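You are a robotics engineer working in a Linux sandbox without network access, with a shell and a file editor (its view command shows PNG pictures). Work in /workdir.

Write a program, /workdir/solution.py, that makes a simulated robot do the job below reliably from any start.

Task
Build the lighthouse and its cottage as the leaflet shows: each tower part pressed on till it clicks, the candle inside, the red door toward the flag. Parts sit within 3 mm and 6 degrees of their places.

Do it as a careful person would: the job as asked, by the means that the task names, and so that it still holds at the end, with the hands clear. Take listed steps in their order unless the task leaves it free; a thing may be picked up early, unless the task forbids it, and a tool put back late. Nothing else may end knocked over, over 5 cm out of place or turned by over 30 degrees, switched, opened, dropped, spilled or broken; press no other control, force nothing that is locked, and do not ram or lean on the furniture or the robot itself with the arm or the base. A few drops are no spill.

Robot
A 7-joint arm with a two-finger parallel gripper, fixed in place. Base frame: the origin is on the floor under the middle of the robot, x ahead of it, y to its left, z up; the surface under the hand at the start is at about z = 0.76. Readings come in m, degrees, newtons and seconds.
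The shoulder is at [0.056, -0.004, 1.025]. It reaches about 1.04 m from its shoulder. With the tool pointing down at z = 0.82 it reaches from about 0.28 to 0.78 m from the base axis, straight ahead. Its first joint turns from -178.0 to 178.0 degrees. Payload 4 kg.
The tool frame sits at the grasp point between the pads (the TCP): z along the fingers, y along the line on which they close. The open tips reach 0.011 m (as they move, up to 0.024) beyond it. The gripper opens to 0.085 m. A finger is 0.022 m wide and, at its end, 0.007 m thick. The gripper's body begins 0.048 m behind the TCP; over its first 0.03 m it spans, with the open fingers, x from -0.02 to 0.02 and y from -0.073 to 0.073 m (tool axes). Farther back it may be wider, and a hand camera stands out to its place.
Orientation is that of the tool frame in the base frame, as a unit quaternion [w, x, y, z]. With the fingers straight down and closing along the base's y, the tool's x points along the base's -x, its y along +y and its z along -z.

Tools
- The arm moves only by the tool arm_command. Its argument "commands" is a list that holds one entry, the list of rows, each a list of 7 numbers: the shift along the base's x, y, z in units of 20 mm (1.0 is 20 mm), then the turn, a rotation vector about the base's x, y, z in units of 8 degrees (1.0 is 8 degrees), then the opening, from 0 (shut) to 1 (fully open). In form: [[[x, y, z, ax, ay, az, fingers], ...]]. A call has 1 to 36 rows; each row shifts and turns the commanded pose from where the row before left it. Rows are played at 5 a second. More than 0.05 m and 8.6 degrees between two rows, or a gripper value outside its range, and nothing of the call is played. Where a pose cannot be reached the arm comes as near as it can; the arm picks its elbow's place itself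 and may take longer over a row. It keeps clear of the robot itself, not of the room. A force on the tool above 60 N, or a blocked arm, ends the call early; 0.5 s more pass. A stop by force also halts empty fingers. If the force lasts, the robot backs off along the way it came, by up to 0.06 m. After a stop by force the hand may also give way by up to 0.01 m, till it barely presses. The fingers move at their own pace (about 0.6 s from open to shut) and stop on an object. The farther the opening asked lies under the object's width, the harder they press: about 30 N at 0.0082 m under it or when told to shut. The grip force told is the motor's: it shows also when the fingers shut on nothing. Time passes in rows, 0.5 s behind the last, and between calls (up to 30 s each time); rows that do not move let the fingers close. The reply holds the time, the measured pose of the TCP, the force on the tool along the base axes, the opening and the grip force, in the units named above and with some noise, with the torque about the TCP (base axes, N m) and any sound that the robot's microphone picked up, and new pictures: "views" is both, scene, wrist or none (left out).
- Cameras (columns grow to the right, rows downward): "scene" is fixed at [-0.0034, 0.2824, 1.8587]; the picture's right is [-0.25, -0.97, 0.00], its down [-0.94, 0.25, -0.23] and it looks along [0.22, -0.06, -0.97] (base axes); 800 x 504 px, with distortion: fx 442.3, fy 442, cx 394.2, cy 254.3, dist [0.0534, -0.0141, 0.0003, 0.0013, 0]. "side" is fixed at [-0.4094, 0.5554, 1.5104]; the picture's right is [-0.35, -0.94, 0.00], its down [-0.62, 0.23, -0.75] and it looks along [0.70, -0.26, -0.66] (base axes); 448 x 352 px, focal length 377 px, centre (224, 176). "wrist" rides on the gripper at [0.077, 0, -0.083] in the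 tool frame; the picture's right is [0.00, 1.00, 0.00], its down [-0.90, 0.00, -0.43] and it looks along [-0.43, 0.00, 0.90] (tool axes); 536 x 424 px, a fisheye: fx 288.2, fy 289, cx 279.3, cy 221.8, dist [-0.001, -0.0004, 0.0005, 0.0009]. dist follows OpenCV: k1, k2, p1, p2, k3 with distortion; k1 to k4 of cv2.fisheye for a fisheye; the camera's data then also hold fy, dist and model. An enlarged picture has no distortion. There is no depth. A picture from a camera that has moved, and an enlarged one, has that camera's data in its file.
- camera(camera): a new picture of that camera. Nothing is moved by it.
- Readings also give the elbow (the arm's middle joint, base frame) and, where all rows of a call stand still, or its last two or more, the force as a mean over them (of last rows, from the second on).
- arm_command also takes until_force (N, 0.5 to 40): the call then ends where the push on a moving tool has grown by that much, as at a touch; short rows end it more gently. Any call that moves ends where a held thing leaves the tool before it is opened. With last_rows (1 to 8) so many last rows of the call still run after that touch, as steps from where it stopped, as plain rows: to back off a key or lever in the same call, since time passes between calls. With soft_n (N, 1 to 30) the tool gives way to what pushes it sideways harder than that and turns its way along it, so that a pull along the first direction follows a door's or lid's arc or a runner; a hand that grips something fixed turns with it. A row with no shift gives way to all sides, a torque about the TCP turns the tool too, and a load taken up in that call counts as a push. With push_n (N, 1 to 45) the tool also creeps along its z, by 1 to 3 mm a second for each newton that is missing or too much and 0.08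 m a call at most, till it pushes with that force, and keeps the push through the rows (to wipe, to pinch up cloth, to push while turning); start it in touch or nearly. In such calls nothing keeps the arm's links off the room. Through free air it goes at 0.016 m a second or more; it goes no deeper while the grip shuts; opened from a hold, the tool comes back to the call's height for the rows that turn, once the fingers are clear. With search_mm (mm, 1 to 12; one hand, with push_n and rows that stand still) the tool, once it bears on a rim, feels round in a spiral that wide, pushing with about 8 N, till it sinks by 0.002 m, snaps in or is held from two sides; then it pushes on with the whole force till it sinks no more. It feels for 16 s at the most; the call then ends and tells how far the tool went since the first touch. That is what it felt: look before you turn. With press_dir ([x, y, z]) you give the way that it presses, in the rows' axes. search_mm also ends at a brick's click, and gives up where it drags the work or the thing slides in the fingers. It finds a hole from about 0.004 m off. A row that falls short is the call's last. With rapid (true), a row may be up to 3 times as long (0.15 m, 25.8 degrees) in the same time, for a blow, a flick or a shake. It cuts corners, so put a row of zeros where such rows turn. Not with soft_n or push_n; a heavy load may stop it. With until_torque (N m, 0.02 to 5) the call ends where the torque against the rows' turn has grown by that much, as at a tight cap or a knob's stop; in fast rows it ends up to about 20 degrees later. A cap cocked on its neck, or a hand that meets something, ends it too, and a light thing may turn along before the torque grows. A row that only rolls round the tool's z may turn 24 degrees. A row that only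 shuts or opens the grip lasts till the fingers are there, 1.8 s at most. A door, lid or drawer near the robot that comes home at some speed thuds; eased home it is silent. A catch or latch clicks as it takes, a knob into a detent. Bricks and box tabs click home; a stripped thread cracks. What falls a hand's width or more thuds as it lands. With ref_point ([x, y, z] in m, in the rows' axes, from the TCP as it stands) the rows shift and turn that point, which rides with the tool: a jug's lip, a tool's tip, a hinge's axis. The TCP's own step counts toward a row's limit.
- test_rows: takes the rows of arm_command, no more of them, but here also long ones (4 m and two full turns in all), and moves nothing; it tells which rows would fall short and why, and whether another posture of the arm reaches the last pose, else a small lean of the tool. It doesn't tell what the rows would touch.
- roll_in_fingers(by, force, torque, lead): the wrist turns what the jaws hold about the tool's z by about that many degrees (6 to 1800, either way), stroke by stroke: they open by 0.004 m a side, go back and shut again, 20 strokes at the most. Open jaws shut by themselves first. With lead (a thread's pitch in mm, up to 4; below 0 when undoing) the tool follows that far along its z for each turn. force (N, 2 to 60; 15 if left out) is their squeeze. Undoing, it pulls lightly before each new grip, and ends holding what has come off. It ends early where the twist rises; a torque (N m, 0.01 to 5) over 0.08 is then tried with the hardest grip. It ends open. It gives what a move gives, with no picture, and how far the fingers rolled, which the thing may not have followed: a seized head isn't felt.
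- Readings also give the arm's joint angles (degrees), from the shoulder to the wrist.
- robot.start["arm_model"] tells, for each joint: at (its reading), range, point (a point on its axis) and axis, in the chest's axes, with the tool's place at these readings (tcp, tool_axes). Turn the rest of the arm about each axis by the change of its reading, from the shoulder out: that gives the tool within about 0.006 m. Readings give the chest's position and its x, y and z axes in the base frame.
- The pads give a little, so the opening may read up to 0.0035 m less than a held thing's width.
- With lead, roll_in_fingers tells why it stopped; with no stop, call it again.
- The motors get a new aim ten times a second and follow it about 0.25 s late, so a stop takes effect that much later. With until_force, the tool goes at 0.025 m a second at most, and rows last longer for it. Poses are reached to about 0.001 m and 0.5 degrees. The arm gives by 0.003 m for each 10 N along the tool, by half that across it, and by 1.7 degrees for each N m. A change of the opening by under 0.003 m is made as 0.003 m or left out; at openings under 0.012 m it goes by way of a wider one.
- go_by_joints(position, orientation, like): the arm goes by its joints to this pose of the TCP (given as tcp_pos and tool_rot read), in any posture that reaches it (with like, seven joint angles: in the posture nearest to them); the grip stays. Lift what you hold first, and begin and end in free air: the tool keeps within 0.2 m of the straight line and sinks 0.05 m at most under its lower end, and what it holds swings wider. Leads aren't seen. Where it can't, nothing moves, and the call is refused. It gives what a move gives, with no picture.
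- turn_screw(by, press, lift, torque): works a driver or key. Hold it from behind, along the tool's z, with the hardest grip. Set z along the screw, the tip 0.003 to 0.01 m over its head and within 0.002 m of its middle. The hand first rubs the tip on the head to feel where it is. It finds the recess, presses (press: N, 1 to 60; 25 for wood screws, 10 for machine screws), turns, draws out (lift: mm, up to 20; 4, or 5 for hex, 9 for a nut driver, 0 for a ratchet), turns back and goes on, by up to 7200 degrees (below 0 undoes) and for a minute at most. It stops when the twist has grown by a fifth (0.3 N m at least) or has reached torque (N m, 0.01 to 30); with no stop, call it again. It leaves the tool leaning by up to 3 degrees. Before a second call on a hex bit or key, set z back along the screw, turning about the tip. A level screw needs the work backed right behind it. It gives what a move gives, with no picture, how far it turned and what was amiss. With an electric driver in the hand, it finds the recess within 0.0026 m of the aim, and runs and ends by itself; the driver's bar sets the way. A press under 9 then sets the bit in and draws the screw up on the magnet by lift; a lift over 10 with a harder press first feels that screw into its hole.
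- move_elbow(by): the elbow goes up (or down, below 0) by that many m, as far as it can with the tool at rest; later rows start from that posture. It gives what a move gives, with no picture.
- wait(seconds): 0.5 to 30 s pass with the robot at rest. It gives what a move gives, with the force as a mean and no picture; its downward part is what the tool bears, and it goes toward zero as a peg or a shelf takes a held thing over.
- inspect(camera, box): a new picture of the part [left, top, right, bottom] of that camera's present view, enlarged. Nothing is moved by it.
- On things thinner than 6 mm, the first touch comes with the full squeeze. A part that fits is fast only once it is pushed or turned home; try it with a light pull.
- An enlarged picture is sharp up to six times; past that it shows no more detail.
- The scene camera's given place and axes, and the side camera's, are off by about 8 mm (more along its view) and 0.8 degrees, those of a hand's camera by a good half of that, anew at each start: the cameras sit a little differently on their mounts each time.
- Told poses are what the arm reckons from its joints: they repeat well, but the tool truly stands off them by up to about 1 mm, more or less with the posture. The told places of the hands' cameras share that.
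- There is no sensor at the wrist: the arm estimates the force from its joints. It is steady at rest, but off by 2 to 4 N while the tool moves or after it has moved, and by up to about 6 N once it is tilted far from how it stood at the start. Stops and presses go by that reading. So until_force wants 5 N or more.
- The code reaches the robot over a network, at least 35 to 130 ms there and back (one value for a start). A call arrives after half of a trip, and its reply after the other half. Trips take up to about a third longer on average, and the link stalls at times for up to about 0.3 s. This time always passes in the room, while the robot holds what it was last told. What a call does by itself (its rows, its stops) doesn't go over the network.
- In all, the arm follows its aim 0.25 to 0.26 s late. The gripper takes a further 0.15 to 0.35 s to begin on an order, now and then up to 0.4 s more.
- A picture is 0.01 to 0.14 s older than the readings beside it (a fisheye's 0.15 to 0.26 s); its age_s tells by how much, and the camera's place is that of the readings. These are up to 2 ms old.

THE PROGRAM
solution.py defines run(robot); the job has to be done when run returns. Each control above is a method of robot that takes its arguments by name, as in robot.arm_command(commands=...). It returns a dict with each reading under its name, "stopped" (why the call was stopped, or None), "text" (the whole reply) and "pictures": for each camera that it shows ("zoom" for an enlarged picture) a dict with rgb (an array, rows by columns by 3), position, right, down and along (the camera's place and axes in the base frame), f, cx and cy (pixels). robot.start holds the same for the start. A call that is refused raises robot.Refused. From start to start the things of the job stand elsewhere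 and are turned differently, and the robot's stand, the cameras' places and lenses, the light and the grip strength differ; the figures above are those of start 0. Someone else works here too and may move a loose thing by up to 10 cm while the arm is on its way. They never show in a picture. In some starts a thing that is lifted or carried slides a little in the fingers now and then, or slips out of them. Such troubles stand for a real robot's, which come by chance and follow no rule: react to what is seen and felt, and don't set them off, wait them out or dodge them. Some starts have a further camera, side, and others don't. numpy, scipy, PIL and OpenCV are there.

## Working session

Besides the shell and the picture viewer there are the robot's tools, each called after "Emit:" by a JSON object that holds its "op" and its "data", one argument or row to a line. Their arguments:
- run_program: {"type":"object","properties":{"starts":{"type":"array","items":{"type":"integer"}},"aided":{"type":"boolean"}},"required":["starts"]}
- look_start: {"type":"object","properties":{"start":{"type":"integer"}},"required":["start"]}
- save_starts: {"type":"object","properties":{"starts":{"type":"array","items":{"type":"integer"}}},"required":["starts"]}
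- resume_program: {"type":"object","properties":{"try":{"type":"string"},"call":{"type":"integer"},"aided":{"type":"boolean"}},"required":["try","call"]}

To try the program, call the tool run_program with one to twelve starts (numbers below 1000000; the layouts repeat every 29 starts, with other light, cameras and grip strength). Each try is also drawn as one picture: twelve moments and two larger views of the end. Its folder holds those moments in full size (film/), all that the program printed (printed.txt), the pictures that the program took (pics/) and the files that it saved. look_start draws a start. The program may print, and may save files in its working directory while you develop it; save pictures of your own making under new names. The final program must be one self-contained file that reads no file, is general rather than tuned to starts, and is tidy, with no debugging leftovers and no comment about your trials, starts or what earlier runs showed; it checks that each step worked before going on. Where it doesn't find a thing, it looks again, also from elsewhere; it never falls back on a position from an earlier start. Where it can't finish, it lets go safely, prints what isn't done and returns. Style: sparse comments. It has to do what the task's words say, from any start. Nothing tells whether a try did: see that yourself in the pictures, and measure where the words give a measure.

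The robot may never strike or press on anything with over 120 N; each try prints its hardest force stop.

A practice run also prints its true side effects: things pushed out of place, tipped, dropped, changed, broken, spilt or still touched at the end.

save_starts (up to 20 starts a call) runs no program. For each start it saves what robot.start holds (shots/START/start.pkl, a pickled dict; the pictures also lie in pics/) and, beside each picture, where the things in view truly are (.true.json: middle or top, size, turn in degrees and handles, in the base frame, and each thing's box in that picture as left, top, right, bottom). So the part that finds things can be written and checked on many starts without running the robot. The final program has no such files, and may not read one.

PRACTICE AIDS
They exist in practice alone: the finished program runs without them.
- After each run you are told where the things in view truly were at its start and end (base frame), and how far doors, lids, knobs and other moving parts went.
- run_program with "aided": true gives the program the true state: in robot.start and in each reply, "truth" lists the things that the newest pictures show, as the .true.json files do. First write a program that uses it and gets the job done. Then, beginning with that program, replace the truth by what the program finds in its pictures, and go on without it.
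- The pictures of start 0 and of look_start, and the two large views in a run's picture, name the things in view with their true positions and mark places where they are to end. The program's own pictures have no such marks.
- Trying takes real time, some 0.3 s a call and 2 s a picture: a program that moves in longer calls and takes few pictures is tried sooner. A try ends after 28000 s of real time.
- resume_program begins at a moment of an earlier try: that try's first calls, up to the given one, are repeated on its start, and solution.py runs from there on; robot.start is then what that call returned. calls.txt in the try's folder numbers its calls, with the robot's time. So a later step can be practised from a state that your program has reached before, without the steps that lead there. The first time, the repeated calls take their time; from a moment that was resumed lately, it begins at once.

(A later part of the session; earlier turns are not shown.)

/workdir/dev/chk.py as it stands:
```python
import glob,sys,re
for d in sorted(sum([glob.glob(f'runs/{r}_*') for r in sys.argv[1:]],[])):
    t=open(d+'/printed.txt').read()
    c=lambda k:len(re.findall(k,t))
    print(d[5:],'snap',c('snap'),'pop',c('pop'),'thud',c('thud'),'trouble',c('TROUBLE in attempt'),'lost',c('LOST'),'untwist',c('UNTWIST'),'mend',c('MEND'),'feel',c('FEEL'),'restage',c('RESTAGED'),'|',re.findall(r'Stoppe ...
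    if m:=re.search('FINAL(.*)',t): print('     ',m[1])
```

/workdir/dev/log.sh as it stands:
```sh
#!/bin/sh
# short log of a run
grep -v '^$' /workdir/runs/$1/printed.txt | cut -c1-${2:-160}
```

```bash
cd /workdir; python3 dev/chk.py 039; dev/log.sh 039_start606 220
```

```text
039_start587 snap 7 pop 0 thud 0 trouble 0 lost 0 untwist 2 mend 0 feel 1 restage 0 | []
       cot 1/-0/0/0 fla 0/-1/0/-1 roo 1/0/0/0 lws 1/0/0/0 lrs 1/0/0/0 sws 1/0/0/0 srs 1/0/0/0 gal 1/1/0/0 can 1/0/0/0 lan 1/1/0/0 dom 1/-0/0/0
039_start591 snap 7 pop 0 thud 0 trouble 0 lost 0 untwist 1 mend 0 feel 0 restage 0 | []
       cot 2/-0/0/0 fla 1/-1/0/0 roo 1/0/0/-1 lws 1/0/0/1 lrs 1/0/0/0 sws 1/0/0/-2 srs 1/0/0/0 gal 1/1/0/0 can 1/0/0/0 lan 1/1/0/0 dom 1/-0/0/0
039_start593 snap 9 pop 2 thud 0 trouble 0 lost 0 untwist 3 mend 0 feel 2 restage 1 | []
       cot 2/-0/0/0 fla 1/-1/0/-1 roo 2/0/0/0 lws 2/-1/0/0 lrs 2/-1/0/0 sws 2/0/0/-1 srs 2/0/0/0 gal 2/1/0/0 can 2/0/0/0 lan 2/-0/0/0 dom 2/-1/0/0
039_start600 snap 7 pop 0 thud 0 trouble 1 lost 1 untwist 3 mend 0 feel 1 restage 0 | []
       cot 1/-0/0/-1 fla 1/-1/0/2 roo 1/0/0/-1 lws 1/0/0/-1 lrs 1/0/0/0 sws 1/0/0/-1 srs 1/0/0/0 gal 1/1/0/0 can 1/0/0/0 lan 1/1/0/0 dom 1/-0/0/0
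039_start601 snap 8 pop 1 thud 0 trouble 1 lost 1 untwist 8 mend 0 feel 1 restage 0 | []
       cot 2/-0/0/-1 fla 1/-1/0/0 roo 2/0/0/-1 lws 2/0/0/0 lrs 2/0/0/0 sws 2/0/0/2 srs 2/0/0/0 gal 2/1/0/0 can 2/0/0/0 lan 2/-0/0/0 dom 2/-0/0/0
039_start602 snap 7 pop 0 thud 0 trouble 1 lost 0 untwist 3 mend 0 feel 3 restage 0 | []
       cot 1/-0/0/0 fla 1/-1/0/0 roo 1/0/0/0 lws 1/0/0/0 lrs 1/0/0/0 sws 1/0/0/0 srs 1/0/0/0 gal 1/1/0/0 can 1/0/0/0 lan 1/1/0/0 dom 1/-0/0/0
039_start603 snap 7 pop 0 thud 0 trouble 0 lost 0 untwist 4 mend 0 feel 0 restage 1 | []
       cot 1/-0/0/0 fla 1/-1/0/3 roo 1/0/0/0 lws 1/0/0/1 lrs 1/0/0/0 sws 1/0/0/3 srs 1/0/0/0 gal 1/1/0/0 can 2/0/0/0 lan 1/1/0/0 dom 1/-0/0/0
039_start604 snap 9 pop 2 thud 0 trouble 0 lost 0 untwist 6 mend 0 feel 1 restage 0 | []
       cot 1/-0/0/0 fla 1/-1/0/1 roo 0/0/0/0 lws 1/-1/0/1 lrs 1/-1/0/0 sws 1/0/0/0 srs 1/0/0/0 gal 1/1/0/0 can 1/0/0/0 lan 1/-0/0/0 dom 1/-1/0/0
039_start605 snap 7 pop 0 thud 0 trouble 2 lost 3 untwist 7 mend 0 feel 0 restage 3 | []
       cot 2/-0/0/0 fla 1/-1/0/0 roo 2/0/0/0 lws 2/-1/0/0 lrs 2/0/0/0 sws 2/0/0/-1 srs 2/0/0/0 gal 2/1/0/0 can 1/0/0/0 lan 2/-0/0/0 dom 2/-0/0/0
039_start606 snap 0 pop 0 thud 0 trouble 3 lost 16 untwist 2 mend 0 feel 3 restage 0 | ['Stopped, the flag: it is nowhere in sight.', 'Not in place: the flag.', 'Not in place: the roof.', 'Not in place: the large white storey.', 'Not in place: the large red storey.', 'Not in place: the small white storey.', 'Not in place: the small red storey.', 'Not in place: the gallery.', 'Not in place: the candle.', 'Not in place: the lantern.', 'Not in place: the dome.']
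       cot 1/-0/0/0 fla 79/-43/115/66 roo 426/-51/0/13 lws 230/-26/0/6 lrs 414/-58/0/0 sws 464/-91/21/9 srs 271/-122/0/0 gal 322/-153/0/0 can 423/-172/0/0 lan 372/-171/0/0 dom 327/-202/0/0
039_start607 snap 7 pop 0 thud 0 trouble 1 lost 1 untwist 6 mend 0 feel 0 restage 0 | []
       cot 1/-0/0/1 fla 2/-1/0/1 roo 2/0/0/1 lws 2/0/0/0 lrs 2/0/0/0 sws 2/0/0/0 srs 2/0/0/0 gal 2/1/0/0 can 2/0/0/0 lan 2/1/0/0 dom 2/-0/0/0
039_start608 snap 7 pop 0 thud 0 trouble 1 lost 1 untwist 1 mend 0 feel 1 restage 0 | []
       cot 1/-0/0/0 fla 0/-1/0/0 roo 1/0/0/-1 lws 1/0/0/0 lrs 1/0/0/0 sws 1/0/0/0 srs 1/0/0/0 gal 1/1/0/0 can 1/0/0/0 lan 1/1/0/0 dom 1/-0/0/0
   0    0 == cottage
   3   10  UNTWIST [22. 20.  0. 61. -0. 99. -2.]
  19   29 gauge True [-0.3  0.4  0.1] -0.3 mount [-0.3  0.2  0. ] [-4.3 -0.2  2.6]
  31   45 survey 30s boards 2 holder True missing []
  37   80  confirm cottage True d[ 1.2 -0.1  0.8] tilt 0.2/0 yaw -138/-138.0 0.55
  37   80  to_seat w40 pitch 0 tip [0. 0. 8.] | tilt 0 roll 25 op 58 c0.00 | tilt 0 roll -1 op 58 c0.00 | 0.48 0.1s
  44   92  reach d[ 1.1 -0.1  0.8] tilt 0.1/0 yaw -138/-138.0 tool err [ 0.2 -0.4 -0.2] F [1.1 1.8 2.3] q [16. 68. -9. 36.  9. 76. 21.]
  45   93  took gap 40.1
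  49   98  island True [0.7 0.4 0.5] -0.3 0.69
  50   98  grasp change [-0.6 -0.3 -0.2] [-0.   0.4  0.3] 0.59 d[ 0.5 -0.   0.2] tilt 0.1/0 yaw -139/-139.0
  53  101  grasp change [0.2 0.1 0.1] [-0.   0.2  0. ] 0.63 d[0.8 0.4 0.4] tilt 0.2/0 yaw -139/-139.0
  55  103  lined up [ 0.3  0.2 13.4] 0.3 F [0.2 0.4 0.7]
  58  109    creep [-0.2 -0.1 -0.2] 0.5 F [-1.8 -0.8  7.5]
  58  109  slid True [-0.2 -0.1 -0.2] F [-1.8 -0.8  7.5]
  59  110    eased [-0.1 -0.  -0.2] F [-2.7 -1.1  6.3]
  61  114 == cottage
  67  121   refit True [ 0.2  0.2 -0. ] -0.2
  67  121  confirm cottage True d[0.4 0.  0.5] tilt 0.5/0 yaw -139/-139.0 0.57 seat [0.2 0.1 0.5 0.1]
  67  121 == flag
  73  131  confirm flag True d[ 1.1  0.7 -0.3] tilt 90.0/90 yaw -142/-142.0 0.61
  73  131  to_seat w13 pitch 45 tip [-0.  1. 33.] | tilt 45 roll -79 op 31 c0.04 | tilt 45 roll -69 op 31 c0.15 | 3.48 0.2s
  73  131  move w13 pitch 45 tip [-0.  1. 33.] | tilt 45 roll -79 op 31 c0.04 | tilt 45 roll -69 op 31 c0.15 | 3.48
  80  142  reach d[ 1.2  0.6 -0.4] tilt 90.0/90 yaw -142/-142.0 tool err [ 0.4 -0.7 -0.3] F [-0.8 -0.1  1.7] q [  61.   74.   39.   49.    8.   68. -101.]
  81  144  took gap 12.9
  85  152  island True [ 0.3  0.1 -0.1] -0.4 0.74
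  86  152  grasp change [-0.6 -0.5  0.9] [0.2 1.  0.1] 0.56 d[-1.4  1.8  0.1] tilt 0.8/0 yaw -139/-129.0
  89  154  grasp change [-0.1  0.2  0.1] [0.1 0.4 0.1] 0.55 d[-1.1  2.   0.8] tilt 0.4/1 yaw -139/-129.0
  96  162  lined up [-0.1  0.4 20.4] 0.4 F [-0.2  1.9  2.4]
 100  169    creep [0.5 0.1 0.5] 0.2 F [-0.3  1.   9.7]
 100  169  slid True [0.5 0.1 0.5] F [-0.3  1.   9.7]
 101  170    eased [ 0.7 -0.3  0.5] F [-0.6  3.2  4.5]
 103  173 == flag
 109  184   refit True [-0.4 -0.3  0. ] 0.1
 109  184  confirm flag True d[ 0.2 -0.1  0.3] tilt 0.1/0 yaw -129/-129.0 0.53 seat [ 0.5 -0.7  0.1  9.8]
 109  184  move w10 pitch 0 tip [ 0.  0. 87.] | tilt 0 roll 144 op 27 c0.26 | tilt 0 roll 135 op 27 c0.12 | 5.66
 115  197  reach d[ 0.3 -0.4  0.7] tilt 0.1/0 yaw -129/-129.0 tool err [-0.3  0.6  0.7] F [0.  0.8 2.7] q [ 31.  51. -41.  70.  32.  70. 119.]
 116  198  took gap 9.5
 117  198    in hand 0.55 guess yaw -129 d[ 1.7 -0.5 -0.2] tilt 0.3/0 yaw -130/-129.0 rel 39 F [-0.2  0.5  1.8]
 119  200    in hand 0.60 guess yaw -139 d[ 1.1 -0.5  0.4] tilt 0.1/0 yaw -139/-138.0 rel 39 F [-0.2 -0.3  1.7]
 122  205  turned flag
 122  205 == flag
 128  214   refit True [ 1.2 -2.4 -0.2] 2.8
 128  214  confirm flag True d[1.5 0.  0.1] tilt 0.1/0 yaw -141/-140.0 0.56 seat [ 4.9 -0.6  0.1  4.4]
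 128  214  to_seat w13 pitch 30 tip [-6. -1. 29.] | tilt 30 roll -2 op 31 c0.00 | tilt 30 roll 3 op 31 c0.00 | 1.30 0.8s
 128  214  move w13 pitch 30 tip [-6. -1. 29.] | tilt 30 roll -2 op 31 c0.00 | tilt 30 roll 3 op 31 c0.00 | 1.30
 135  226  reach d[1.4 0.1 0.1] tilt 0.1/0 yaw -141/-140.0 tool err [ 0.3  0.5 -0.4] F [-0.8 -1.3  2.6] q [ 58.  38.   7. 111.  12.   2. -21.]
 136  228  took gap 12.9
 140  231  island True [ 0.3 -1.8  0.8] 2.3 0.53
 141  231  grasp change [ 0.4 -0.5 -0.6] [-0.1 -0.1 -0. ] 0.41 d[1.  0.1 0.2] tilt 0.3/0 yaw -137/-137.0
 144  234  grasp change [ 0.3  0.1 -0.4] [-0.1 -0.1 -0. ] 0.40 d[0.7 0.3 0.9] tilt 0.4/0 yaw -137/-137.0
 147  237  lined up [ 0.1  0.2 20.3] 0.4 F [-0.2 -0.9 -0.5]
 149  240    creep [ 0.4  0.9 16.7] 0.4 F [-2.2 -4.1 11.9]
 168  268    FEEL False 19 [ 0.4  0.9 16.7] [-2.9 -2.1 17.6] F [0.2 0.2 0.4]
 168  268  slid False [-2.9 -2.1 17.6] F [0.2 0.2 0.4]
 173  272  island True [-0.5 -1.3  1.3] 1.4 0.57
 174  272  grasp change [ 1.9 -1.7  9.1] [-3.5 -7.9  4.5] 0.23 d[ 6.6  1.8 -5.3] tilt 8.0/5 yaw -142/-164.0
 177  275  grasp change [-2.7 -0.2 -4.8] [ -4.3 -12.   -0. ] 0.20 d[ 2.9 -0.5 -3.3] tilt 12.6/9 yaw -141/-159.0
 180  279  lined up [-0.3 -0.1 20.7] 0.3 F [ 0.5 -2.3  1.9]
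 183  285    creep [0.  0.5 7.4] 0.4 F [-3.3 -3.6 12.7]
 202  312    FEEL False 19 [0.  0.5 7.4] [-2.4 -3.2  9.1] F [-0.3  0.4  0. ]
 202  312  slid False [-2.4 -3.2  9.1] F [-0.3  0.4  0. ]
 207  316  island True [-0.3 -1.4  0.7] 1.4 0.65
 208  316  grasp change [ 1.6 -0.7 -3.5] [-2.  10.   0.7] 0.30 d[ 2.2 -1.4  1. ] tilt 9.7/20 yaw -141/-156.0
 211  320  grasp change [ 0.8 -0.2  1. ] [0.7 0.  0.9] 0.41 d[2.5 0.5 1.1] tilt 1.0/12 yaw -138/-152.0
 215  325  lined up [ 0.5 -0.1 20. ] 0.3 F [ 0.2 -0.9 -0.8]
 217  328    creep [ 0.6 -0.  15.1] 0.6 F [-1.1 -2.   9.7]
 236  355    FEEL False 19 [ 0.6 -0.  15.1] [-0.2 -2.2 14.8] F [ 0.4 -0.5  2.5]
 236  355  slid False [-0.2 -2.2 14.8] F [ 0.4 -0.5  2.5]
 238  358 TROUBLE in attempt : it does not go on
 243  364    creep [-0.7  0.6 16.7] 0.5 F [-1.9 -2.3  8.6]
 246  369 == flag
 252  377  LOST flag
 252  377  confirm flag False NO POSE 
 255  381  island True [-0.4  0.2  0.3] -0.2 0.74
 261  386  scan [423.7 449.7 769.1] ['flag']
 267  403  LOST flag
 267  403  confirm flag False NO POSE 
 273  422  LOST flag
 273  422  confirm flag False NO POSE 
 279  440  LOST flag
 279  440  confirm flag False NO POSE 
 285  448  scan [470.3 423.7 769.1] ['flag']
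 291  465  LOST flag
 291  465  confirm flag False NO POSE 
 297  486  LOST flag
 297  486  confirm flag False NO POSE 
 303  504  LOST flag
 303  504  confirm flag False NO POSE 
 309  513  scan [278.7 662.7 769.1] ['flag']
 315  528  scan [718.4 211.4 769.1] ['flag']
 321  544  scan [ 86.5 817.6 769.1] ['flag']
 327  566  scan [854.1  29.7 769.1] ['flag']
 333  583  LOST flag
 333  583  confirm flag False NO POSE 
 333  583 TROUBLE in attempt : it is nowhere in sight
 333  583 == flag
 335  601  UNTWIST [ 5. 20.  0. 60. -0. 99. -0.]
 338  604  island True [-0.5 -0.1  0.1] -0.2 0.73
 344  613  LOST flag
 344  613  confirm flag False NO POSE 
 350  620  scan [1031.1  200.7  769.1] ['flag']
 356  637  scan [853.9  29.4 769.1] ['flag']
 362  654  scan [718.4 211.4 769.1] ['flag']
 368  670  LOST flag
 368  670  confirm flag False NO POSE 
 374  687  LOST flag
 374  687  confirm flag False NO POSE 
 380  704  LOST flag
 380  704  confirm flag False NO POSE 
 386  712  scan [470.2 423.4 769.1] ['flag']
 392  729  LOST flag
 392  729  confirm flag False NO POSE 
 398  748  LOST flag
 398  748  confirm flag False NO POSE 
 404  768  LOST flag
 404  768  confirm flag False NO POSE 
 410  776  scan [278.7 662.7 769.1] ['flag']
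 416  794  LOST flag
 416  794  confirm flag False NO POSE 
 422  810  scan [ 86.4 817.3 769.1] ['flag']
 422  810 TROUBLE in attempt : it is nowhere in sight
Stopped, the flag: it is nowhere in sight.
Not in place: the flag.
Not in place: the roof.
Not in place: the large white storey.
Not in place: the large red storey.
Not in place: the small white storey.
Not in place: the small red storey.
Not in place: the gallery.
Not in place: the candle.
Not in place: the lantern.
Not in place: the dome.
1 of 11 parts are in place and 0 joints have clicked.
 422  810 END cpu 264 ['flag', 'roof', 'large white storey', 'large red storey', 'small white storey', 'small red storey', 'gallery', 'candle', 'lantern', 'dome']
 422  810 FINAL cot 1/-0/0/0 fla 79/-43/115/66 roo 426/-51/0/13 lws 230/-26/0/6 lrs 414/-58/0/0 sws 464/-91/21/9 srs 271/-122/0/0 gal 322/-153/0/0 can 423/-172/0/0 lan 372/-171/0/0 dom 327/-202/0/0
```

```bash
cd /workdir; wc -l src/*.py; cat src/k_job.py
```

```text
  264 src/a_geom.py
  191 src/b_parts.py
  239 src/c_vision.py
  215 src/e_arm.py
   96 src/f_world.py
  166 src/g_find.py
   86 src/h_move.py
  234 src/i_plan.py
  219 src/j_scout.py
  315 src/k_job.py
 2025 total


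# ---------------------------------------------------------------- the job

TRIES = 20


class Builder:
    def __init__(self, robot):
        self.world = World()
        self.arm = Mover(robot, self.world)
        self.scout, self.planner = Scout(robot, self.arm, self.world), Planner(self.world, self.arm.model)
        self.part, self.move, self.grasp = None, None, None

    def holding(self):
        return max(self.move.width - 0.0045, 0.002) < self.arm.gap < self.move.width + 0.004

    def held_pose(self):
        return self.arm.pose @ self.grasp.inv()

    def back_off(self, stance):
        tool = self.arm.pose
        self.arm.follow([tool.shifted(-stance.back * tool.R[:, 2])], 0.012)

    def reach_for(self, part, move):
        """Brings the open fingers round a part, after a last look at it."""
        arm, take, shape, others = self.arm, move.take, part.shape, self.world.things(part)
        part.failed.append(take.tool)
        arm.opening = take.opening
        arm.travel(take.tool.shifted(-take.back * take.tool.R[:, 2]))
        view = arm.look(part.pose(shape.middle), shape.radius + 0.012)
        seen = fit(shape, part.pose, [view], (1.5, 1, 0.7, 0.5, 0.3), stiffness_of(1, 3, 2, 1), others)
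        if in_sight(shape, seen, view, others) > 0.4:
            if appraise(shape, seen, [view], others) < 0.18 or seen.apart(part.pose)[0] > 0.004:
                raise Trouble("it has moved")
            part.pose = fit(shape, seen, part.views + [view], (0.7, 0.5, 0.3), others=others)
        tool = part.pose @ move.grasp
        way = tool.R[:, 2]
        near = tool.shifted(-0.006 * way)
        arm.settle(tool.shifted(-take.back * way), 0.7 * MM)
        if not arm.follow([near], 0.005, until_force=9):
            arm.creep(way, (near.p - arm.pose.p) @ way)
        if arm.pose.apart(near)[0] < 0.003:
            arm.settle(near, 0.6 * MM)
            arm.creep(way, (tool.p - arm.pose.p) @ way)
        if arm.pose.apart(tool)[0] > 0.0035:
            self.back_off(take)
            raise Trouble("the fingers met something")

    def take(self, part, move):
        self.reach_for(part, move)
        arm = self.arm
        arm.grip(0)
        tool = arm.pose
        self.part, self.move = part, move
        self.grasp = Pose(move.grasp.R, part.pose.into(tool.p) - move.grasp.R[:, 1] * (
            (part.pose.into(tool.p) - move.grasp.p) @ move.grasp.R[:, 1]))
        if not self.holding():
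            self.let_go(move.take)
            raise Trouble("the fingers missed it")
        part.handled = True
        part.lose()
        arm.load = self.grasp.into(part.shape.skin[thinned(part.shape.skin, 0.008)])

    def let_go(self, stance):
        """Eases off, opens the fingers and draws back."""
        arm, part = self.arm, self.part
        arm.ease_off()
        part.pose = self.held_pose() if self.holding() else part.pose
        self.part, arm.load = None, arm.load[:0]
        arm.grip(stance.opening)
        self.back_off(stance)

    def check_grasp(self, view):
        """Finds how the part sits in the fingers; it may have slid."""
        if not self.holding():
            raise Trouble("it slipped out")
        shape, guess, tool = self.part.shape, self.held_pose(), self.arm.pose
        fits = [fit(shape, guess, [view], (1.5, 1, 0.7, 0.5, 0.3, 0.2), stiffness_of(1, 2, 2, 2))]
        if appraise(shape, fits[0], [view]) < 0.4:
            for x, z, degrees in itertools.product((0, -0.005, 0.005), (0, 0.005, 0.01), (0, -12, 12)):
                start = guess.turned(turn(tool.R[:, 1], degrees), tool.p).shifted(tool.R @ [x, 0, z])
                fits.append(fit(shape, start, [view], (2, 1.5, 1, 0.7, 0.5, 0.3, 0.2), stiffness_of(4, 4, 3, 3)))
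        score, pose = max(((appraise(shape, pose, [view]), pose) for pose in fits), key=lambda f: f[0])
        if score < 0.15:
            raise Trouble("it sits askew in the fingers")
        self.grasp = pose.inv() @ tool

    def look_at_load(self):
        view = self.arm.look(self.held_pose()(self.part.shape.middle), self.part.shape.radius + 0.012)
        self.check_grasp(view)
        return view

    def lift(self):
        if not self.arm.follow([self.arm.pose.shifted(Z * 0.025)], 0.008) or not self.holding():
            raise Trouble("it slipped out")

    def hover(self, tool, aside):
        """Carries the part to a pose beside another, or as little above it as keeps the way between them clear."""
        for _ in range(12):
            if self.arm.berth([tool.shifted(aside * share) for share in (0, 0.5, 1)]) > 0.012:
                break
            tool = tool.shifted(Z * 0.008)
        self.arm.travel(tool.shifted(aside))

    def set_down(self, target, stance):
        """Lowers the part on to the table or a board till that bears it."""
        arm = self.arm
        arm.travel((target @ self.grasp).shifted(Z * 0.02))
        arm.creep(-Z, 0.023)
        self.let_go(stance)

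    def restage(self, part, move):
        self.take(part, move)
        self.lift()
        self.arm.travel(move.leave.tool.shifted(Z * 0.03))
        self.look_at_load()
        self.set_down(move.target, move.leave)
        part.staged, part.failed = True, []

    def line_up(self, seat):
        """Brings the part just over its seat, given in the island's frame; gives the tool's pose when it is home."""
        arm, world, part = self.arm, self.world, self.part
        for _ in range(3):
            home = world.island @ seat @ self.grasp
            self.hover(home.shifted(Z * (part.entry + HOVER)), -0.05 * part.stands * unit(level(home.R[:, 0])))
            view = arm.look(world.island(seat.p + Z * part.entry), 0.075)
            if not self.scout.check_island(view, [(part.shape, self.held_pose())]):
                continue
            self.look_at_load()
            over = (world.island @ seat @ self.grasp).shifted(Z * (part.entry + 0.005))
            above = Pose(over.R, level(over.p) + Z * arm.pose.p[2])
            if not (arm.follow([above]) and arm.follow([over], 0.005, until_force=9)):
                raise Trouble("it met something over its seat")
            self.look_at_load()
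            home = world.island @ seat @ self.grasp
            arm.settle(home.shifted(Z * (part.entry + 0.004)))
            return home
        raise Trouble("the island keeps moving")

    def slide_on(self, home):
        """Lowers the part on to its seat, feeling for the way in where it catches; tells whether it went on."""
        arm, entry = self.arm, self.part.entry
        for caught in (False, True) * 3:
            height = arm.pose.p[2] - home.p[2]
            if height < 0.43 * entry:
                break
            if not caught:
                arm.creep(-Z, height + 0.003)
            elif height > entry + 0.004 or not self.holding() or not arm.feel_for_hole():
                break
        return arm.pose.p[2] - home.p[2] < 0.43 * entry

    def fit_on(self, part, move):
        """Carries a part to its seat. A slanted view misjudges distance, so later tries aim nearer and farther."""
        arm, seat = self.arm, self.world.island.inv() @ move.target
        slant = level(move.leave.tool.R[:, 2]) @ self.world.island.R
        self.take(part, move)
        self.lift()
        for beyond in (0, -0.002, 0.002):
            if self.slide_on(self.line_up(seat.shifted(slant * beyond))):
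                break
            arm.ease_off()
            arm.follow([arm.pose.shifted(Z * 0.02)], 0.005)
        else:
            raise Trouble("it does not go on")
        self.let_go(move.leave)
        part.pose, part.failed, part.presses = self.world.island @ seat, [], 0

    def press(self, part):
        """Presses on a seated part's top, harder each time, till it clicks."""
        arm, stance = self.arm, self.planner.pressing(part)
        if not stance:
            raise Trouble("the fingers cannot get on to it")
        wanted = 1 + sum(other.clicked for other in self.world.parts if other is not part)
        arm.opening, top = stance.opening, stance.tool
        arm.travel(top.shifted(Z * stance.back))
        if arm.follow([top.shifted(Z * 0.008)], 0.008, until_force=9):
            arm.settle(top.shifted(Z * 0.008))
        arm.creep(-Z, arm.pose.p[2] - top.p[2] + 0.006)
        touched = abs(arm.pose.p[2] - top.p[2]) < 0.004
        if not touched:
            arm.ease_off()
        if not (touched and arm.bear_down(wanted, 40)):
            arm.grip(min(stance.opening, 0.011))
        arm.follow([arm.pose.shifted(Z * stance.back)], 0.012)
        if not touched:
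            raise Trouble("its top is not where it should be")
        part.presses += 1
        if part.presses > 1:
            self.mend(wanted)
        part.clicked = arm.snaps >= wanted

    def mend(self, wanted):
        """A joint lower down that has sprung open shuts only when its own part is pushed."""
        arm = self.arm
        for part in self.world.parts:
            if not part.clicked or arm.snaps >= wanted:
                continue
            self.scout.check_island(*self.scout.views_of(self.world.island.p, 0.14, CLOSE_UP[:1]))
            if stance := self.planner.flanking(part):
                arm.opening, tool = stance.opening, stance.tool
                arm.travel(tool.shifted(-stance.back * tool.R[:, 2]))
                if arm.follow([tool], 0.005, until_force=9):
                    arm.settle(tool)
                    arm.grip(0)
                    arm.bear_down(wanted, 30)
                    arm.grip(stance.opening)
                self.back_off(stance)

    def bring(self, part):
        """Puts a part on its seat or, if the hand cannot do that in one go, lays it ready on a board."""
        planner, staged = self.planner, part.staged
        part.staged = False
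        if move := not staged and planner.to_seat(part, 4 if part.stands else 5.5):
            self.fit_on(part, move)
        elif move := not staged and planner.to_board(part, 14):
            self.restage(part, move)
        elif move := planner.to_seat(part, 10):
            self.fit_on(part, move)
        elif move := planner.to_board(part, 24):
            self.restage(part, move)
        else:
            raise Trouble("the fingers cannot get round it")

    def turn_flag(self, part):
        """Turns the standing flag till the pennant points as in the leaflet. It may spin as the fingers shut."""
        arm, world = self.arm, self.world
        target = Pose(world.island.R, part.pose.p)
        part.pose = Pose(turn(Z, heading(part.pose.R[:, 0])), part.pose.p)
        move = self.planner.move(part, [(target, 0)], 0, 14)
        if not move:
            raise Trouble("the fingers cannot get round it")
        self.take(part, move)
        for _ in range(3):
            tool, guess = arm.pose, self.held_pose()
            view = arm.look(guess(Z * 0.065), 0.05)
            score, seen = max(sightings_at_seat(part, guess, [view], world), key=lambda f: f[0])
            if score > 0.25:
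                self.grasp = Pose(turn(Z, heading(seen.R[:, 0])), guess.p).inv() @ tool
            planned = roll_of(move.leave.tool) - roll_of(tool)
            degrees = planned + wrap(heading(target.R[:, 0]) - heading(self.held_pose().R[:, 0]) - planned)
            if abs(degrees) < 1:
                break
            arm.follow([tool.turned(turn(Z, degrees * share), guess.p) for share in np.linspace(0.2, 1, 5)])
        self.let_go(move.leave)

    def attempt(self, part, degrees):
        """Looks at a part and does the next thing that it needs; tells whether no more is to be done to it."""
        if not self.scout.surveyed:
            self.scout.survey()
        self.scout.locate(part)
        aside, above, tilt, yaw = self.world.misfit(part)
        if max(aside, above) > 0.0035 or tilt > 5 or (part.stands and yaw > degrees):
            self.bring(part)
        elif part.clicks:
            self.press(part)
            return part.clicked or part.presses >= 3
        elif yaw > degrees:
            self.turn_flag(part)
        else:
            return True
        return False

    def recover(self):
        """Frees the hand: a part that is still held goes back to where it was taken."""
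        part, arm = self.part, self.arm
        if not part:
            return
        arm.grip(0)
        if arm.gap > 0.002:
            try:
                arm.follow([arm.pose.shifted(Z * 0.02)], 0.008)
                return self.set_down(self.move.take.tool @ self.move.grasp.inv(), self.move.take)
            except Trouble:
                arm.grip(0)
        if arm.gap > 0.002:
            arm.follow([arm.pose.shifted(-Z * 0.35)], 0.005, True, until_force=6)
            arm.creep(-Z, 0.012)
        part.last_at = arm.pose.p
        self.let_go(self.move.take)

    def build(self, part):
        """Works at a part till it is seen to be in place."""
        part.placed, troubles = False, []
        for count in range(TRIES):
            try:
                if self.attempt(part, 3 if count < TRIES / 2 else 5):
                    part.placed, part.views = True, []
                    self.world.move_island(self.world.island)
                    return
            except (Trouble, self.arm.robot.Refused) as trouble:
                self.recover()
                troubles.append(str(trouble))
                if troubles.count(NOWHERE) > 1:
                    break
        raise Trouble(f"the {part.name}: {troubles[-1] if troubles else 'it does not sit right'}")


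def run(robot):
    builder = Builder(robot)
    parts = builder.world.parts
    checked_again = [part for part in parts if part.name in ("flag", "roof")]
    try:
        for part in parts + checked_again:
            builder.build(part)
    except Trouble as trouble:
        print(f"Stopped, {trouble}.")
    for part in parts:
        if not part.placed:
            print(f"Not in place: the {part.name}.")
        elif part.clicks and not part.clicked:
            print(f"In place, but not heard to click: the {part.name}.")
    placed = sum(part.placed for part in parts)
    print(f"{placed} of {len(parts)} parts are in place and {builder.arm.snaps} joints have clicked.")
```

```bash
cd /workdir; cat src/j_scout.py src/f_world.py src/g_find.py
```

```text
# ---------------------------------------------------------------- looking round

# where the camera stands: distance, lean away from the robot, lean to its left, roll
ROUND_ISLAND = [(0.21, 0, 0.5, 75), (0.3, -0.2, 0.3, 20), (0.21, 0, -0.5, -75), (0.19, 0, 0, -10)]
FROM_AFAR = [(0.42, 0, 0.35, 0), (0.42, 0, -0.35, 0)]
CLOSE_UP = [(0.2, -0.2, 0.6, 40), (0.2, -0.2, -0.6, -40)]
OVERHEAD = (0.4, 0, 0, 0)
SCAN = 0.23
NOWHERE = "it is nowhere in sight"


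class Scout:
    """Takes the camera round and keeps the world up to date."""

    def __init__(self, robot, arm, world):
        self.robot, self.arm, self.world, self.surveyed = robot, arm, world, False

    def visit(self, point, stop):
        distance, away, left, roll = stop
        out = unit(level(point))
        pose = self.arm.vantage(point, distance, Z + away * out + left * np.cross(Z, out), roll)
        if pose:
            self.arm.travel(pose)
        return pose is not None

    def views_of(self, point, half, stops):
        views = [self.arm.look(point, half) for stop in stops if self.visit(point, stop)]
        if not views:
            raise Trouble("the camera cannot get there")
        return views

    def overviews(self):
        """Views of the table: from the fixed cameras, then from the hand at several headings."""
        for name, picture in self.robot.start["pictures"].items():
            if name != "wrist":
                corners = [0, 0, *picture["rgb"].shape[1::-1]]
                yield View(self.robot.inspect(camera=name, box=corners)["pictures"]["zoom"])
        for degrees in (0, 40, 80, -40, -80):
            if self.visit(turn(Z, degrees) @ X * 0.55 + Z * self.world.table, OVERHEAD):
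                yield self.arm.look_wide()

    def find_island(self):
        """Finds the island and, by it, how the camera sits on the hand. Gives wide views of the table."""
        height = self.world.table + GRASS
        for overview in self.overviews():
            for spot in spot_grass(overview, height):
                if not self.visit(spot, OVERHEAD):
                    continue
                wide = self.arm.look_wide()
                spot = min(spot_grass(wide, height) or [spot], key=lambda other: np.linalg.norm(other - spot))
                view = self.arm.look(spot, 0.14)
                pose, score = sight_island(ISLAND, view, spot, 0.045, range(0, 360, 5))
                if score > 0.3 and self.gauge(view, pose):
                    wide.correct(self.arm.mount)
                    return [overview, wide]
        raise Trouble("the island is not in sight")

    def gauge(self, view, pose):
        arm, world = self.arm, self.world
        world.move_island(pose)
        sightings = [(view, view.pose.inv() @ pose)]
        for stop in ROUND_ISLAND:
            if self.visit(pose.p, stop):
                view = arm.look(pose.p, 0.09)
                seen, score = sight_island(ISLAND, view, level(pose.p) + Z * (world.table + GRASS), 0.018,
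                                           [heading(pose.R[:, 0])])
                if score > 0.3:
                    sightings.append((view, view.pose.inv() @ seen))
        if len(sightings) < 4:
            return False
        arm.mount, island = calibrate(sightings, world.table)
        world.move_island(island)
        world.table = island.p[2] - GRASS
        return True

    def refit_island(self, views, others):
        """Follows a small shift of the island; tells whether the views show it there."""
        world, shape = self.world, self.world.assembly()
        pose = fit(shape, world.island, views, (2, 1.5, 1, 0.7, 0.5, 0.3, 0.2), stiffness_of(0.01, 0.5, 3, 0.5), others)
        seen = appraise(shape, pose, views, others, False) > 0.3
        if seen:
            world.move_island(pose)
        return seen

    def check_island(self, view, held=()):
        """Refits the island where it was, or else looks for it again; tells whether it had stayed."""
        world, shape = self.world, self.world.assembly()
        if self.refit_island([view], held):
            return True
        for stop in (OVERHEAD, *FROM_AFAR):
            if not self.visit(world.island.p, stop):
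                continue
            view = self.arm.look(world.island.p, 0.22)
            last = world.island.p
            spots = [spot for spot in spot_grass(view, last[2]) if np.linalg.norm(spot - last) < 0.2]
            for spot in spots[:1] + [last]:
                pose, score = sight_island(shape, self.arm.look(spot, 0.15), spot, 0.045, range(0, 360, 5))
                if score > 0.3:
                    world.move_island(Pose(pose.R, level(pose.p) + Z * last[2]))
                    return False
        raise Trouble("the island is not in sight")

    def note_board(self, views, near, spread, yaws):
        """Takes note of a board near a point, and of the block on it, if the views show them."""
        world = self.world
        score, board = sight_flat(BOARD_ON_CLOTH, views, level(near) + Z * world.table, spread, yaws, 0.005)
        if score > 0.5:
            world.boards = [other for other in world.boards if np.linalg.norm(other.p - board.p) > 0.2] + [board]
            score, holder = sight_flat(HOLDER, views, board.p, 0.125, [heading(board.R[:, 0])], 0.003)
            world.holder = holder if score > 0.4 else world.holder

    def survey(self):
        """Finds the island, the boards and as many parts as show on and round the boards."""
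        world, scenes = self.world, []
        overviews = self.find_island()
        side = np.cross(Z, unit(level(world.island.p)))
        for shift in (0, 0.3, -0.3):
            if shift and self.visit(world.island.p + shift * side, OVERHEAD):
                overviews = [self.arm.look_wide()]
            world.map_table(overviews[-1:])
            for _, rough in spot_boards(overviews, world.island.p, world.table):
                if all(np.linalg.norm(rough.p - board.p) > 0.15 for board in world.boards):
                    views = self.views_of(rough.p, SCAN, FROM_AFAR)
                    self.note_board(views, rough.p, 0.05, heading(rough.R[:, 0]) + np.r_[-8:9:4, 82:99:4])
                    world.map_table(views)
                    scenes.append((views, rough.p, SCAN))
            if len(world.boards) > 1:
                break
        take_stock(world.parts, scenes, world)
        self.surveyed = True

    def review(self, views, but=None):
        """Updates the loose parts that the views should show."""
        for part in self.world.parts:
            if part.pose and not part.placed and part is not but and not still_there(part, views, self.world):
                part.lose()

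    def scan(self, centre):
        world = self.world
        views = self.views_of(centre, SCAN, FROM_AFAR)
        for board in list(world.boards):
            if np.linalg.norm(board.p - centre) < 0.15 and edge_score(BOARD_ON_CLOTH, board, views) < 0.45:
                self.note_board(views, board.p, 0.12, heading(board.R[:, 0]) + np.r_[-44:45:4])
        world.map_table(views)
        self.review(views)
        return views, centre, SCAN

    def haunts(self, part):
        """The places to look for a part: where it was last, the boards, the island, then along the table."""
        world = self.world
        side = np.cross(Z, unit(level(world.island.p))) if len(world.boards) < 2 else unit(
            world.boards[0].p - world.boards[1].p)
        places = [board.p for board in world.boards] + [world.island.p + shift * side for shift in (0, 0.55, -0.55)]
        if part.last_at is not None:
            places = [part.last_at] + sorted(places, key=lambda place: np.linalg.norm(place - part.last_at))
        return [level(place) + Z * (world.table + BOARD_TOP) for place in places]

    def confirm(self, part):
        """Looks closely at a part; tells whether it is where it was thought to be."""
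        world, shape = self.world, part.shape
        centre, others = part.pose(shape.middle), world.things(part)
        views = self.views_of(centre, max(0.07, shape.radius + 0.025), CLOSE_UP)
        self.review(views, part)
        if world.at_seat(part):
            found = sightings_at_seat(part, part.pose, views, world)
        else:
            pose = fit(shape, part.pose, views, np.geomspace(3, 0.3, 9), others=others)
            found = sightings_of(part, views, centre, 0.021, world) + [(credit(part, pose, views, world), pose)]
        score, pose = max(found, key=lambda f: f[0])
        if score < 0.25:
            part.not_at.append(centre)
            part.lose()
            return False
        part.pose, part.views = pose, views
        if world.at_seat(part):
            self.refit_island(views, [(shape, pose)])
        if part.marks is not None:
            self.face(part, views)
        return True

    def face(self, part, views):
        """Tells the turn of a part by its windows, or by its door, for which a long wall has to show."""
        pose, margin = face_marks(part, part.pose, views, self.world.things(part))
        centre = pose(part.shape.middle)
        out = unit(level(centre))
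        for normal in sorted((pose.R[:, 1], -pose.R[:, 1]), key=lambda normal: normal @ out):
            stop = (0.22, 0.65 * normal @ out, 0.65 * normal @ np.cross(Z, out), 0)
            if not part.round and margin < 0.6 and self.visit(centre, stop):
                views = views + [self.arm.look(centre, 0.05)]
                pose, margin = face_marks(part, pose, views, self.world.things(part))
        part.pose = pose

    def locate(self, part):
        """Makes sure of a loose part's pose, hunting for it if need be."""
        world, was_at_seat = self.world, part.pose and self.world.at_seat(part)
        if part.pose and self.confirm(part):
            return
        if part.handled:
            stayed = self.check_island(*self.views_of(world.island.p, 0.14, [OVERHEAD]))
            if not (stayed and was_at_seat):
                last_at, part.pose = part.last_at, world.island @ part.seat
                if self.confirm(part):
                    return
                part.last_at = last_at
        for centre in self.haunts(part):
            try:
                scene = self.scan(centre)
            except Trouble:
                continue
            for _ in range(3):
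                take_stock([other for other in self.world.parts if not other.pose], [scene], self.world)
                if not part.pose:
                    break
                if self.confirm(part):
                    return
        part.not_at.clear()
        raise Trouble(NOWHERE)


# ---------------------------------------------------------------- the table

CELL, CELLS = 0.01, 241


class World:
    """What is known of the table and the things on it."""

    def __init__(self):
        self.table, self.parts = 0.76, kit()
        self.island, self.holder, self.boards = None, None, []
        self.places = grid(Z * self.table, CELL * (CELLS // 2 + 0.1), CELL)
        self.cloth, self.bare = np.zeros((2, CELLS * CELLS), bool)
        self.top, self.clutter = np.ones((CELLS, CELLS), np.uint8), np.ones((CELLS, CELLS))

    def ground(self):
        bodies = [(BOARD, board) for board in self.boards] + [(HOLDER, self.holder)]
        return [body for body in bodies + [(SHORE, self.island), (ISLAND, self.island)] if body[1]]

    def things(self, without=None):
        return [(part.shape, part.pose) for part in self.parts if part.pose and part is not without]

    def bodies(self, without=None):
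        return self.ground() + self.things(without)

    def assembly(self):
        """The island with the parts that are in place."""
        return Group([(ISLAND, Pose())] + [(part.shape, part.seat) for part in self.parts if part.placed])

    def move_island(self, pose):
        self.island = Pose(turn(Z, heading(pose.R[:, 0])), pose.p)
        for part in self.parts:
            if part.placed:
                part.pose = self.island @ part.seat

    def misfit(self, part):
        """How far a part is from its seat: sideways, in height, in tilt and in turn."""
        pose = (self.island @ part.seat).inv() @ part.pose
        yaw = wrap(heading(pose.R[:, 0]), part.period) if part.period else 0
        shift = pose.p + (pose.R[:, 2] - Z) * part.shape.middle[2]
        return np.linalg.norm(shift[:2]), shift[2], angle(pose.R[:, 2], Z), abs(yaw)

    def at_seat(self, part):
        return np.linalg.norm(part.pose.p - self.island(part.seat.p)) < 0.02 and angle(part.pose.R[:, 2], Z) < 30

    def in_tower(self, part):
        return np.allclose(part.seat.p[:2] / MM, TOWER_AT) and self.at_seat(part)

    def floor(self, points):
        """The likely height of the ground under each point."""
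        on_island = SHORE.distance(self.island.into(points) * [1, 1, 0] - Z * MM) < 0
        return self.table + np.where(on_island, GRASS, 0.7 * BOARD_TOP)

    def map_table(self, views):
        """Finds the cloth's extent, and the large patches that show no cloth, wood or grass: the other things."""
        places = self.places
        for view in views:
            cloth, wood, grass = (view.tint(hue, places) > 0.6 for hue in ("cloth", "wood", "grass"))
            seen = cloth | wood | grass
            seen[seen] = ~view.covered(places[seen])
            self.cloth, self.bare = self.cloth | (seen & cloth), self.bare | seen
        self.bare |= self.room(places + Z * 0.006, self.ground(), 0.005) < 0.004
        cloth, strange = (cv2.medianBlur(m.reshape(CELLS, CELLS).astype(np.uint8), 3) for m in (self.cloth, ~self.bare))
        self.top = cv2.fillConvexPoly(0 * cloth, cv2.convexHull(cv2.findNonZero(cloth)), 1)
        middle = places[self.top.ravel() > 0].mean(0)
        in_front = (places - middle) @ unit(level(middle)) < 0
        strange &= self.top | ~in_front.reshape(CELLS, CELLS)
        large = cv2.morphologyEx(strange, cv2.MORPH_OPEN, np.ones((7, 7)))
        for _ in range(3):
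            large = strange & cv2.dilate(large, np.ones((3, 3)))
        outside, inside = (cv2.distanceTransform(m, cv2.DIST_L2, 5) for m in (1 - large, large))
        self.clutter = np.minimum(outside - inside + large - 0.5, CELLS) * CELL

    @staticmethod
    def read(chart, points):
        return map_coordinates(chart, points[:, :2].T / CELL + CELLS // 2, float, order=1, mode="nearest")

    def clear_of_clutter(self, points):
        """How far each point is from the other things on the table, which are low or lean back."""
        height = points[:, 2] - self.table
        return np.maximum(self.read(self.clutter, points) + 0.5 * np.maximum(height - 0.08, 0), height - 0.3)

    def open_table(self, points):
        near_top = cv2.dilate(self.top, np.ones((3, 3)))
        return (self.read(near_top, points) > 0.5) & (self.read(self.clutter, points) > -0.02)

    def room(self, points, bodies, reach=0.05, table=True):
        """How far each point is from the bodies and the table, up to reach."""
        room = np.minimum(points[:, 2] - self.table, reach) if table else np.full(len(points), reach)
        for shape, pose in bodies:
            near = np.linalg.norm(points - pose(shape.middle), axis=1) < shape.radius + reach
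            if near.any():
                room[near] = np.minimum(room[near], shape.distance(pose.into(points[near])))
        return room


# ---------------------------------------------------------------- finding things

def spot_grass(view, height):
    """The middles of the large patches of grass within the arm's reach, the largest first."""
    places = grid(Z * height, 0.9, 0.01)
    side = int(np.sqrt(len(places)))
    green, spots = view.tint("grass", places), []
    share = cv2.blur(green.reshape(side, side), (11, 11)).ravel()
    while share.max() > 0.35 and len(spots) < 3:
        near = np.linalg.norm(places - places[share.argmax()], axis=1) < 0.15
        spots.append(np.average(places[near], 0, green[near]))
        share[near] = 0
    return spots


def sight_island(shape, view, near, spread, yaws, others=()):
    """The island's pose as one view shows it, and the score."""
    places = grid(near + Z * shape.skin[:, 2].min(), spread, 3 * MM)
    poses = [fit(shape, pose, [view], (3, 2, 1.5, 1.5, 1, 1, 0.6), stiffness_of(0.5, 5, 5, 10), others)
             for _, pose in search(shape, [turn(Z, yaw) for yaw in yaws], places, [view], 3 * MM, 1)[:3]]
    pose = max(poses, key=lambda pose: edge_score(shape, pose, [view], others, 0.5))
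    pose = fit(shape, pose, [view], (0.6, 0.4, 0.3, 0.2, 0.2), stiffness_of(2, 5, 5, 10), others)
    return pose, appraise(shape, pose, [view], others, False)


def calibrate(sightings, table):
    """How the camera sits on the hand, and the island's pose, from (view, island in the camera's frame)."""
    first = sightings[0][0].pose @ sightings[0][1]
    centre = ISLAND.middle

    def unpack(x):
        mount = Pose().turned(spin(x[:3]), CAMERA.p).shifted(x[3:6])
        return mount, Pose(turn(Z, x[6]), x[7:])

    def misfit(x):
        mount, island = unpack(x)
        terms = [x[:3] / np.radians(0.6), x[3:6] / (5 * MM), [(x[9] - table - GRASS) / (2 * MM)]]
        for view, seen in sightings:
            view.correct(mount)
            pose = view.pose @ seen
            terms += [(pose(centre) - island(centre)) / (0.5 * MM),
                      np.degrees(rotvec(pose.R @ island.R.T)) / [0.5, 0.5, 0.15]]
        return np.concatenate(terms)

    guess = np.r_[np.zeros(6), heading(first.R[:, 0]), first.p]
    x = least_squares(misfit, guess, loss="soft_l1", f_scale=2, x_scale="jac").x
    return unpack(x)


def spot_boards(views, near, table):
    """The rough poses of the wooden boards that lie on the cloth round a point."""
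    places = grid(level(near) + Z * table, 0.6, 0.01)
    places = places[np.max([view.tint("wood", places) for view in views], 0) > 0.3]
    boards = []
    for score, pose in search(BOARD_ON_CLOTH, [turn(Z, yaw) for yaw in range(0, 180, 6)], places, views, 0.01, 0.25):
        if all(np.linalg.norm(pose.p - other.p) > 0.22 for _, other in boards):
            boards.append((score, pose))
    return boards[:2]


def appraise(shape, pose, views, others=(), by_colour=True):
    """From 0 to 1: how well the views bear out that the shape is there."""
    blur = 0.7 / min(view.scale(pose.p) for view in views) / MM
    score = edge_score(shape, pose, views, others, blur)
    return score * (0.3 + 0.7 * colour_score(shape, pose, views, others)) if by_colour else score


def sight_flat(shape, views, near, spread, yaws, reach):
    """The pose of a thing that lies flat with its foot at the height of a point, and the score."""
    found = search(shape, [turn(Z, yaw) for yaw in yaws], grid(near, spread, reach), views, reach, 1)
    poses = [fit(shape, pose, views, reach / MM * np.array([1, 0.7, 0.5, 0.3, 0.2]), FLAT) for _, pose in found[:5]]
    return max(((edge_score(shape, pose, views), pose) for pose in poses), key=lambda f: f[0])


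def credit(part, pose, views, world):
    """The appraisal of a loose part, lowered where it would hang in the air or lie in an unusual way."""
    others = world.things(part)
    hover = abs(world.room(pose(part.shape.skin), world.ground() + others).min())
    usual = not part.stands or angle(pose.R[:, 2], Z) < 35
    borne = 0.5 + 0.5 * np.exp(-(hover / 0.006) ** 4)
    return appraise(part.shape, pose, views, others) * borne * (1 if usual else 0.9)


def sightings_of(part, views, centre, half, world, thorough=True):
    """The likely poses of a part round a point, as (score, pose), best first."""
    shape, others = part.shape, world.things(part)
    places = grid(centre, half, 3 * MM)
    places[:, 2] = world.floor(places)
    shown = np.array([view.holds(view.project(places)) for view in views])
    likely = shown.any(0) & world.open_table(places)
    if half > 0.05:
        likely &= world.room(places + Z * 0.008, world.bodies(part)) > 0
        for point in part.not_at:
            likely &= np.linalg.norm((places - point)[:, :2], axis=1) > 0.02
    around = places[:, None] + np.vstack([Z * 0, circle(6) * 3.5 * MM]) + Z * (0.01 if part.stands else 0.003)
    for view, held in zip(views, shown) if part.colour else ():
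        likely &= (view.tint(part.colour, around).mean(1) > 0.35) | ~held
    starts = []
    for _, pose in search(shape, part.turns(thorough), places[likely], views, 3 * MM):
        if len(starts) < 10 and all(np.linalg.norm(pose(shape.middle) - other(shape.middle)) > 0.012
                                    or np.abs(part.look(pose.R) - part.look(other.R)).max() > 0.3 for other in starts):
            starts.append(pose)
    last = max(0.3, 0.6 / views[0].scale(centre) / MM)
    poses = [fit(shape, pose, views, np.geomspace(3, last, 9), others=others) for pose in starts]
    return sorted(((credit(part, pose, views, world), pose) for pose in poses), key=lambda f: -f[0])


def sightings_at_seat(part, guess, views, world):
    """The likely poses of a part that is on its seat, or caught askew on it, as (score, pose)."""
    shape, others, seat = part.shape, world.things(part), world.island @ part.seat
    turns = [seat.R @ turn(Z, yaw) for yaw in range(0, 1 if part.round else part.period, 6)]
    leaning = [turn(axis, 15) @ seat.R for axis in circle(8)]
    starts = [guess] + [pose for turns in (turns, leaning)
                        for _, pose in search(shape, turns, grid(seat.p, 0.01, 3 * MM), views, 3 * MM, 1)[:3]]
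    poses = [fit(shape, pose, views, np.geomspace(2, 0.3, 7), others=others) for pose in starts]
    return [(appraise(shape, pose, views, others), pose) for pose in poses]


def take_stock(parts, scenes, world):
    """Gives a pose to those of the parts that show in any (views, centre, half)."""
    for clear, thorough in itertools.product((False, True), repeat=2):
        offers = [(score, part, pose) for part in parts if not part.pose and part.shape.clear == clear
                  for scene in scenes for score, pose in sightings_of(part, *scene, world, thorough)]
        for score, part, pose in sorted(offers, key=lambda offer: -offer[0]):
            inside = world.room(pose(part.shape.skin), world.things(part)) < -2 * MM
            middle = pose(part.shape.middle)
            alone = all(np.linalg.norm(middle - at(shape.middle)) > 0.014 for shape, at in world.things(part))
            if not part.pose and score > (0.22 if thorough else 0.36) and inside.mean() < 0.03 and alone:
                part.pose = pose


def still_there(part, views, world):
    """Refits a part where the views show it; tells False if they show that it is gone."""
    others = world.things(part)
    views = [view for view in views if in_sight(part.shape, part.pose, view, others) > 0.7]
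    if not views:
        return True
    pose = fit(part.shape, part.pose, views, (1.5, 1, 0.7, 0.5), stiffness_of(2, 3, 3, 1.5), others)
    if appraise(part.shape, pose, views, others) < 0.2:
        return False
    if not part.placed:
        part.pose = pose
    return True


def face_marks(part, pose, views, others=()):
    """Turns a pose about its axis till the part's dark patches lie where the views show them.
    Also tells how clearly that turn beats the others."""
    yaws = np.arange(0, part.period, 1.5 if part.round else 180)
    marks = np.vstack([part.marks @ turn(Z, yaw).T for yaw in yaws])
    wall = marks * [1, 1, 0] + Z * 0.026
    votes = np.zeros(len(marks))
    for view in views:
        eye, green = pose.into(view.pose.p), view.rgb[..., 1].astype(float)
        facing = (unit(eye - marks) * unit(marks * ([1, 1, 0] if part.round else [0, 1, 0]))).sum(1)
        seen = (facing > 0.2) & ~view.covered(pose(marks), others)
        dark = 1 - green[view.pixels(pose(marks))] / (green[view.pixels(pose(wall))] + 1)
        votes += seen * facing * (np.clip(dark, 0, 0.6) - 0.3)
    votes = votes.reshape(len(yaws), -1).sum(1)
    best = yaws[votes.argmax()]
    weights = np.maximum(votes - (votes.max() + np.median(votes)) / 2, 0) + 1e-9 * (yaws == best)
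    offsets = wrap(yaws - best, part.period)
    yaw = best + np.average(offsets, weights=weights * (np.abs(offsets) < 20))
    return pose @ Pose(turn(Z, yaw)), float(votes.max() - votes.min())
```

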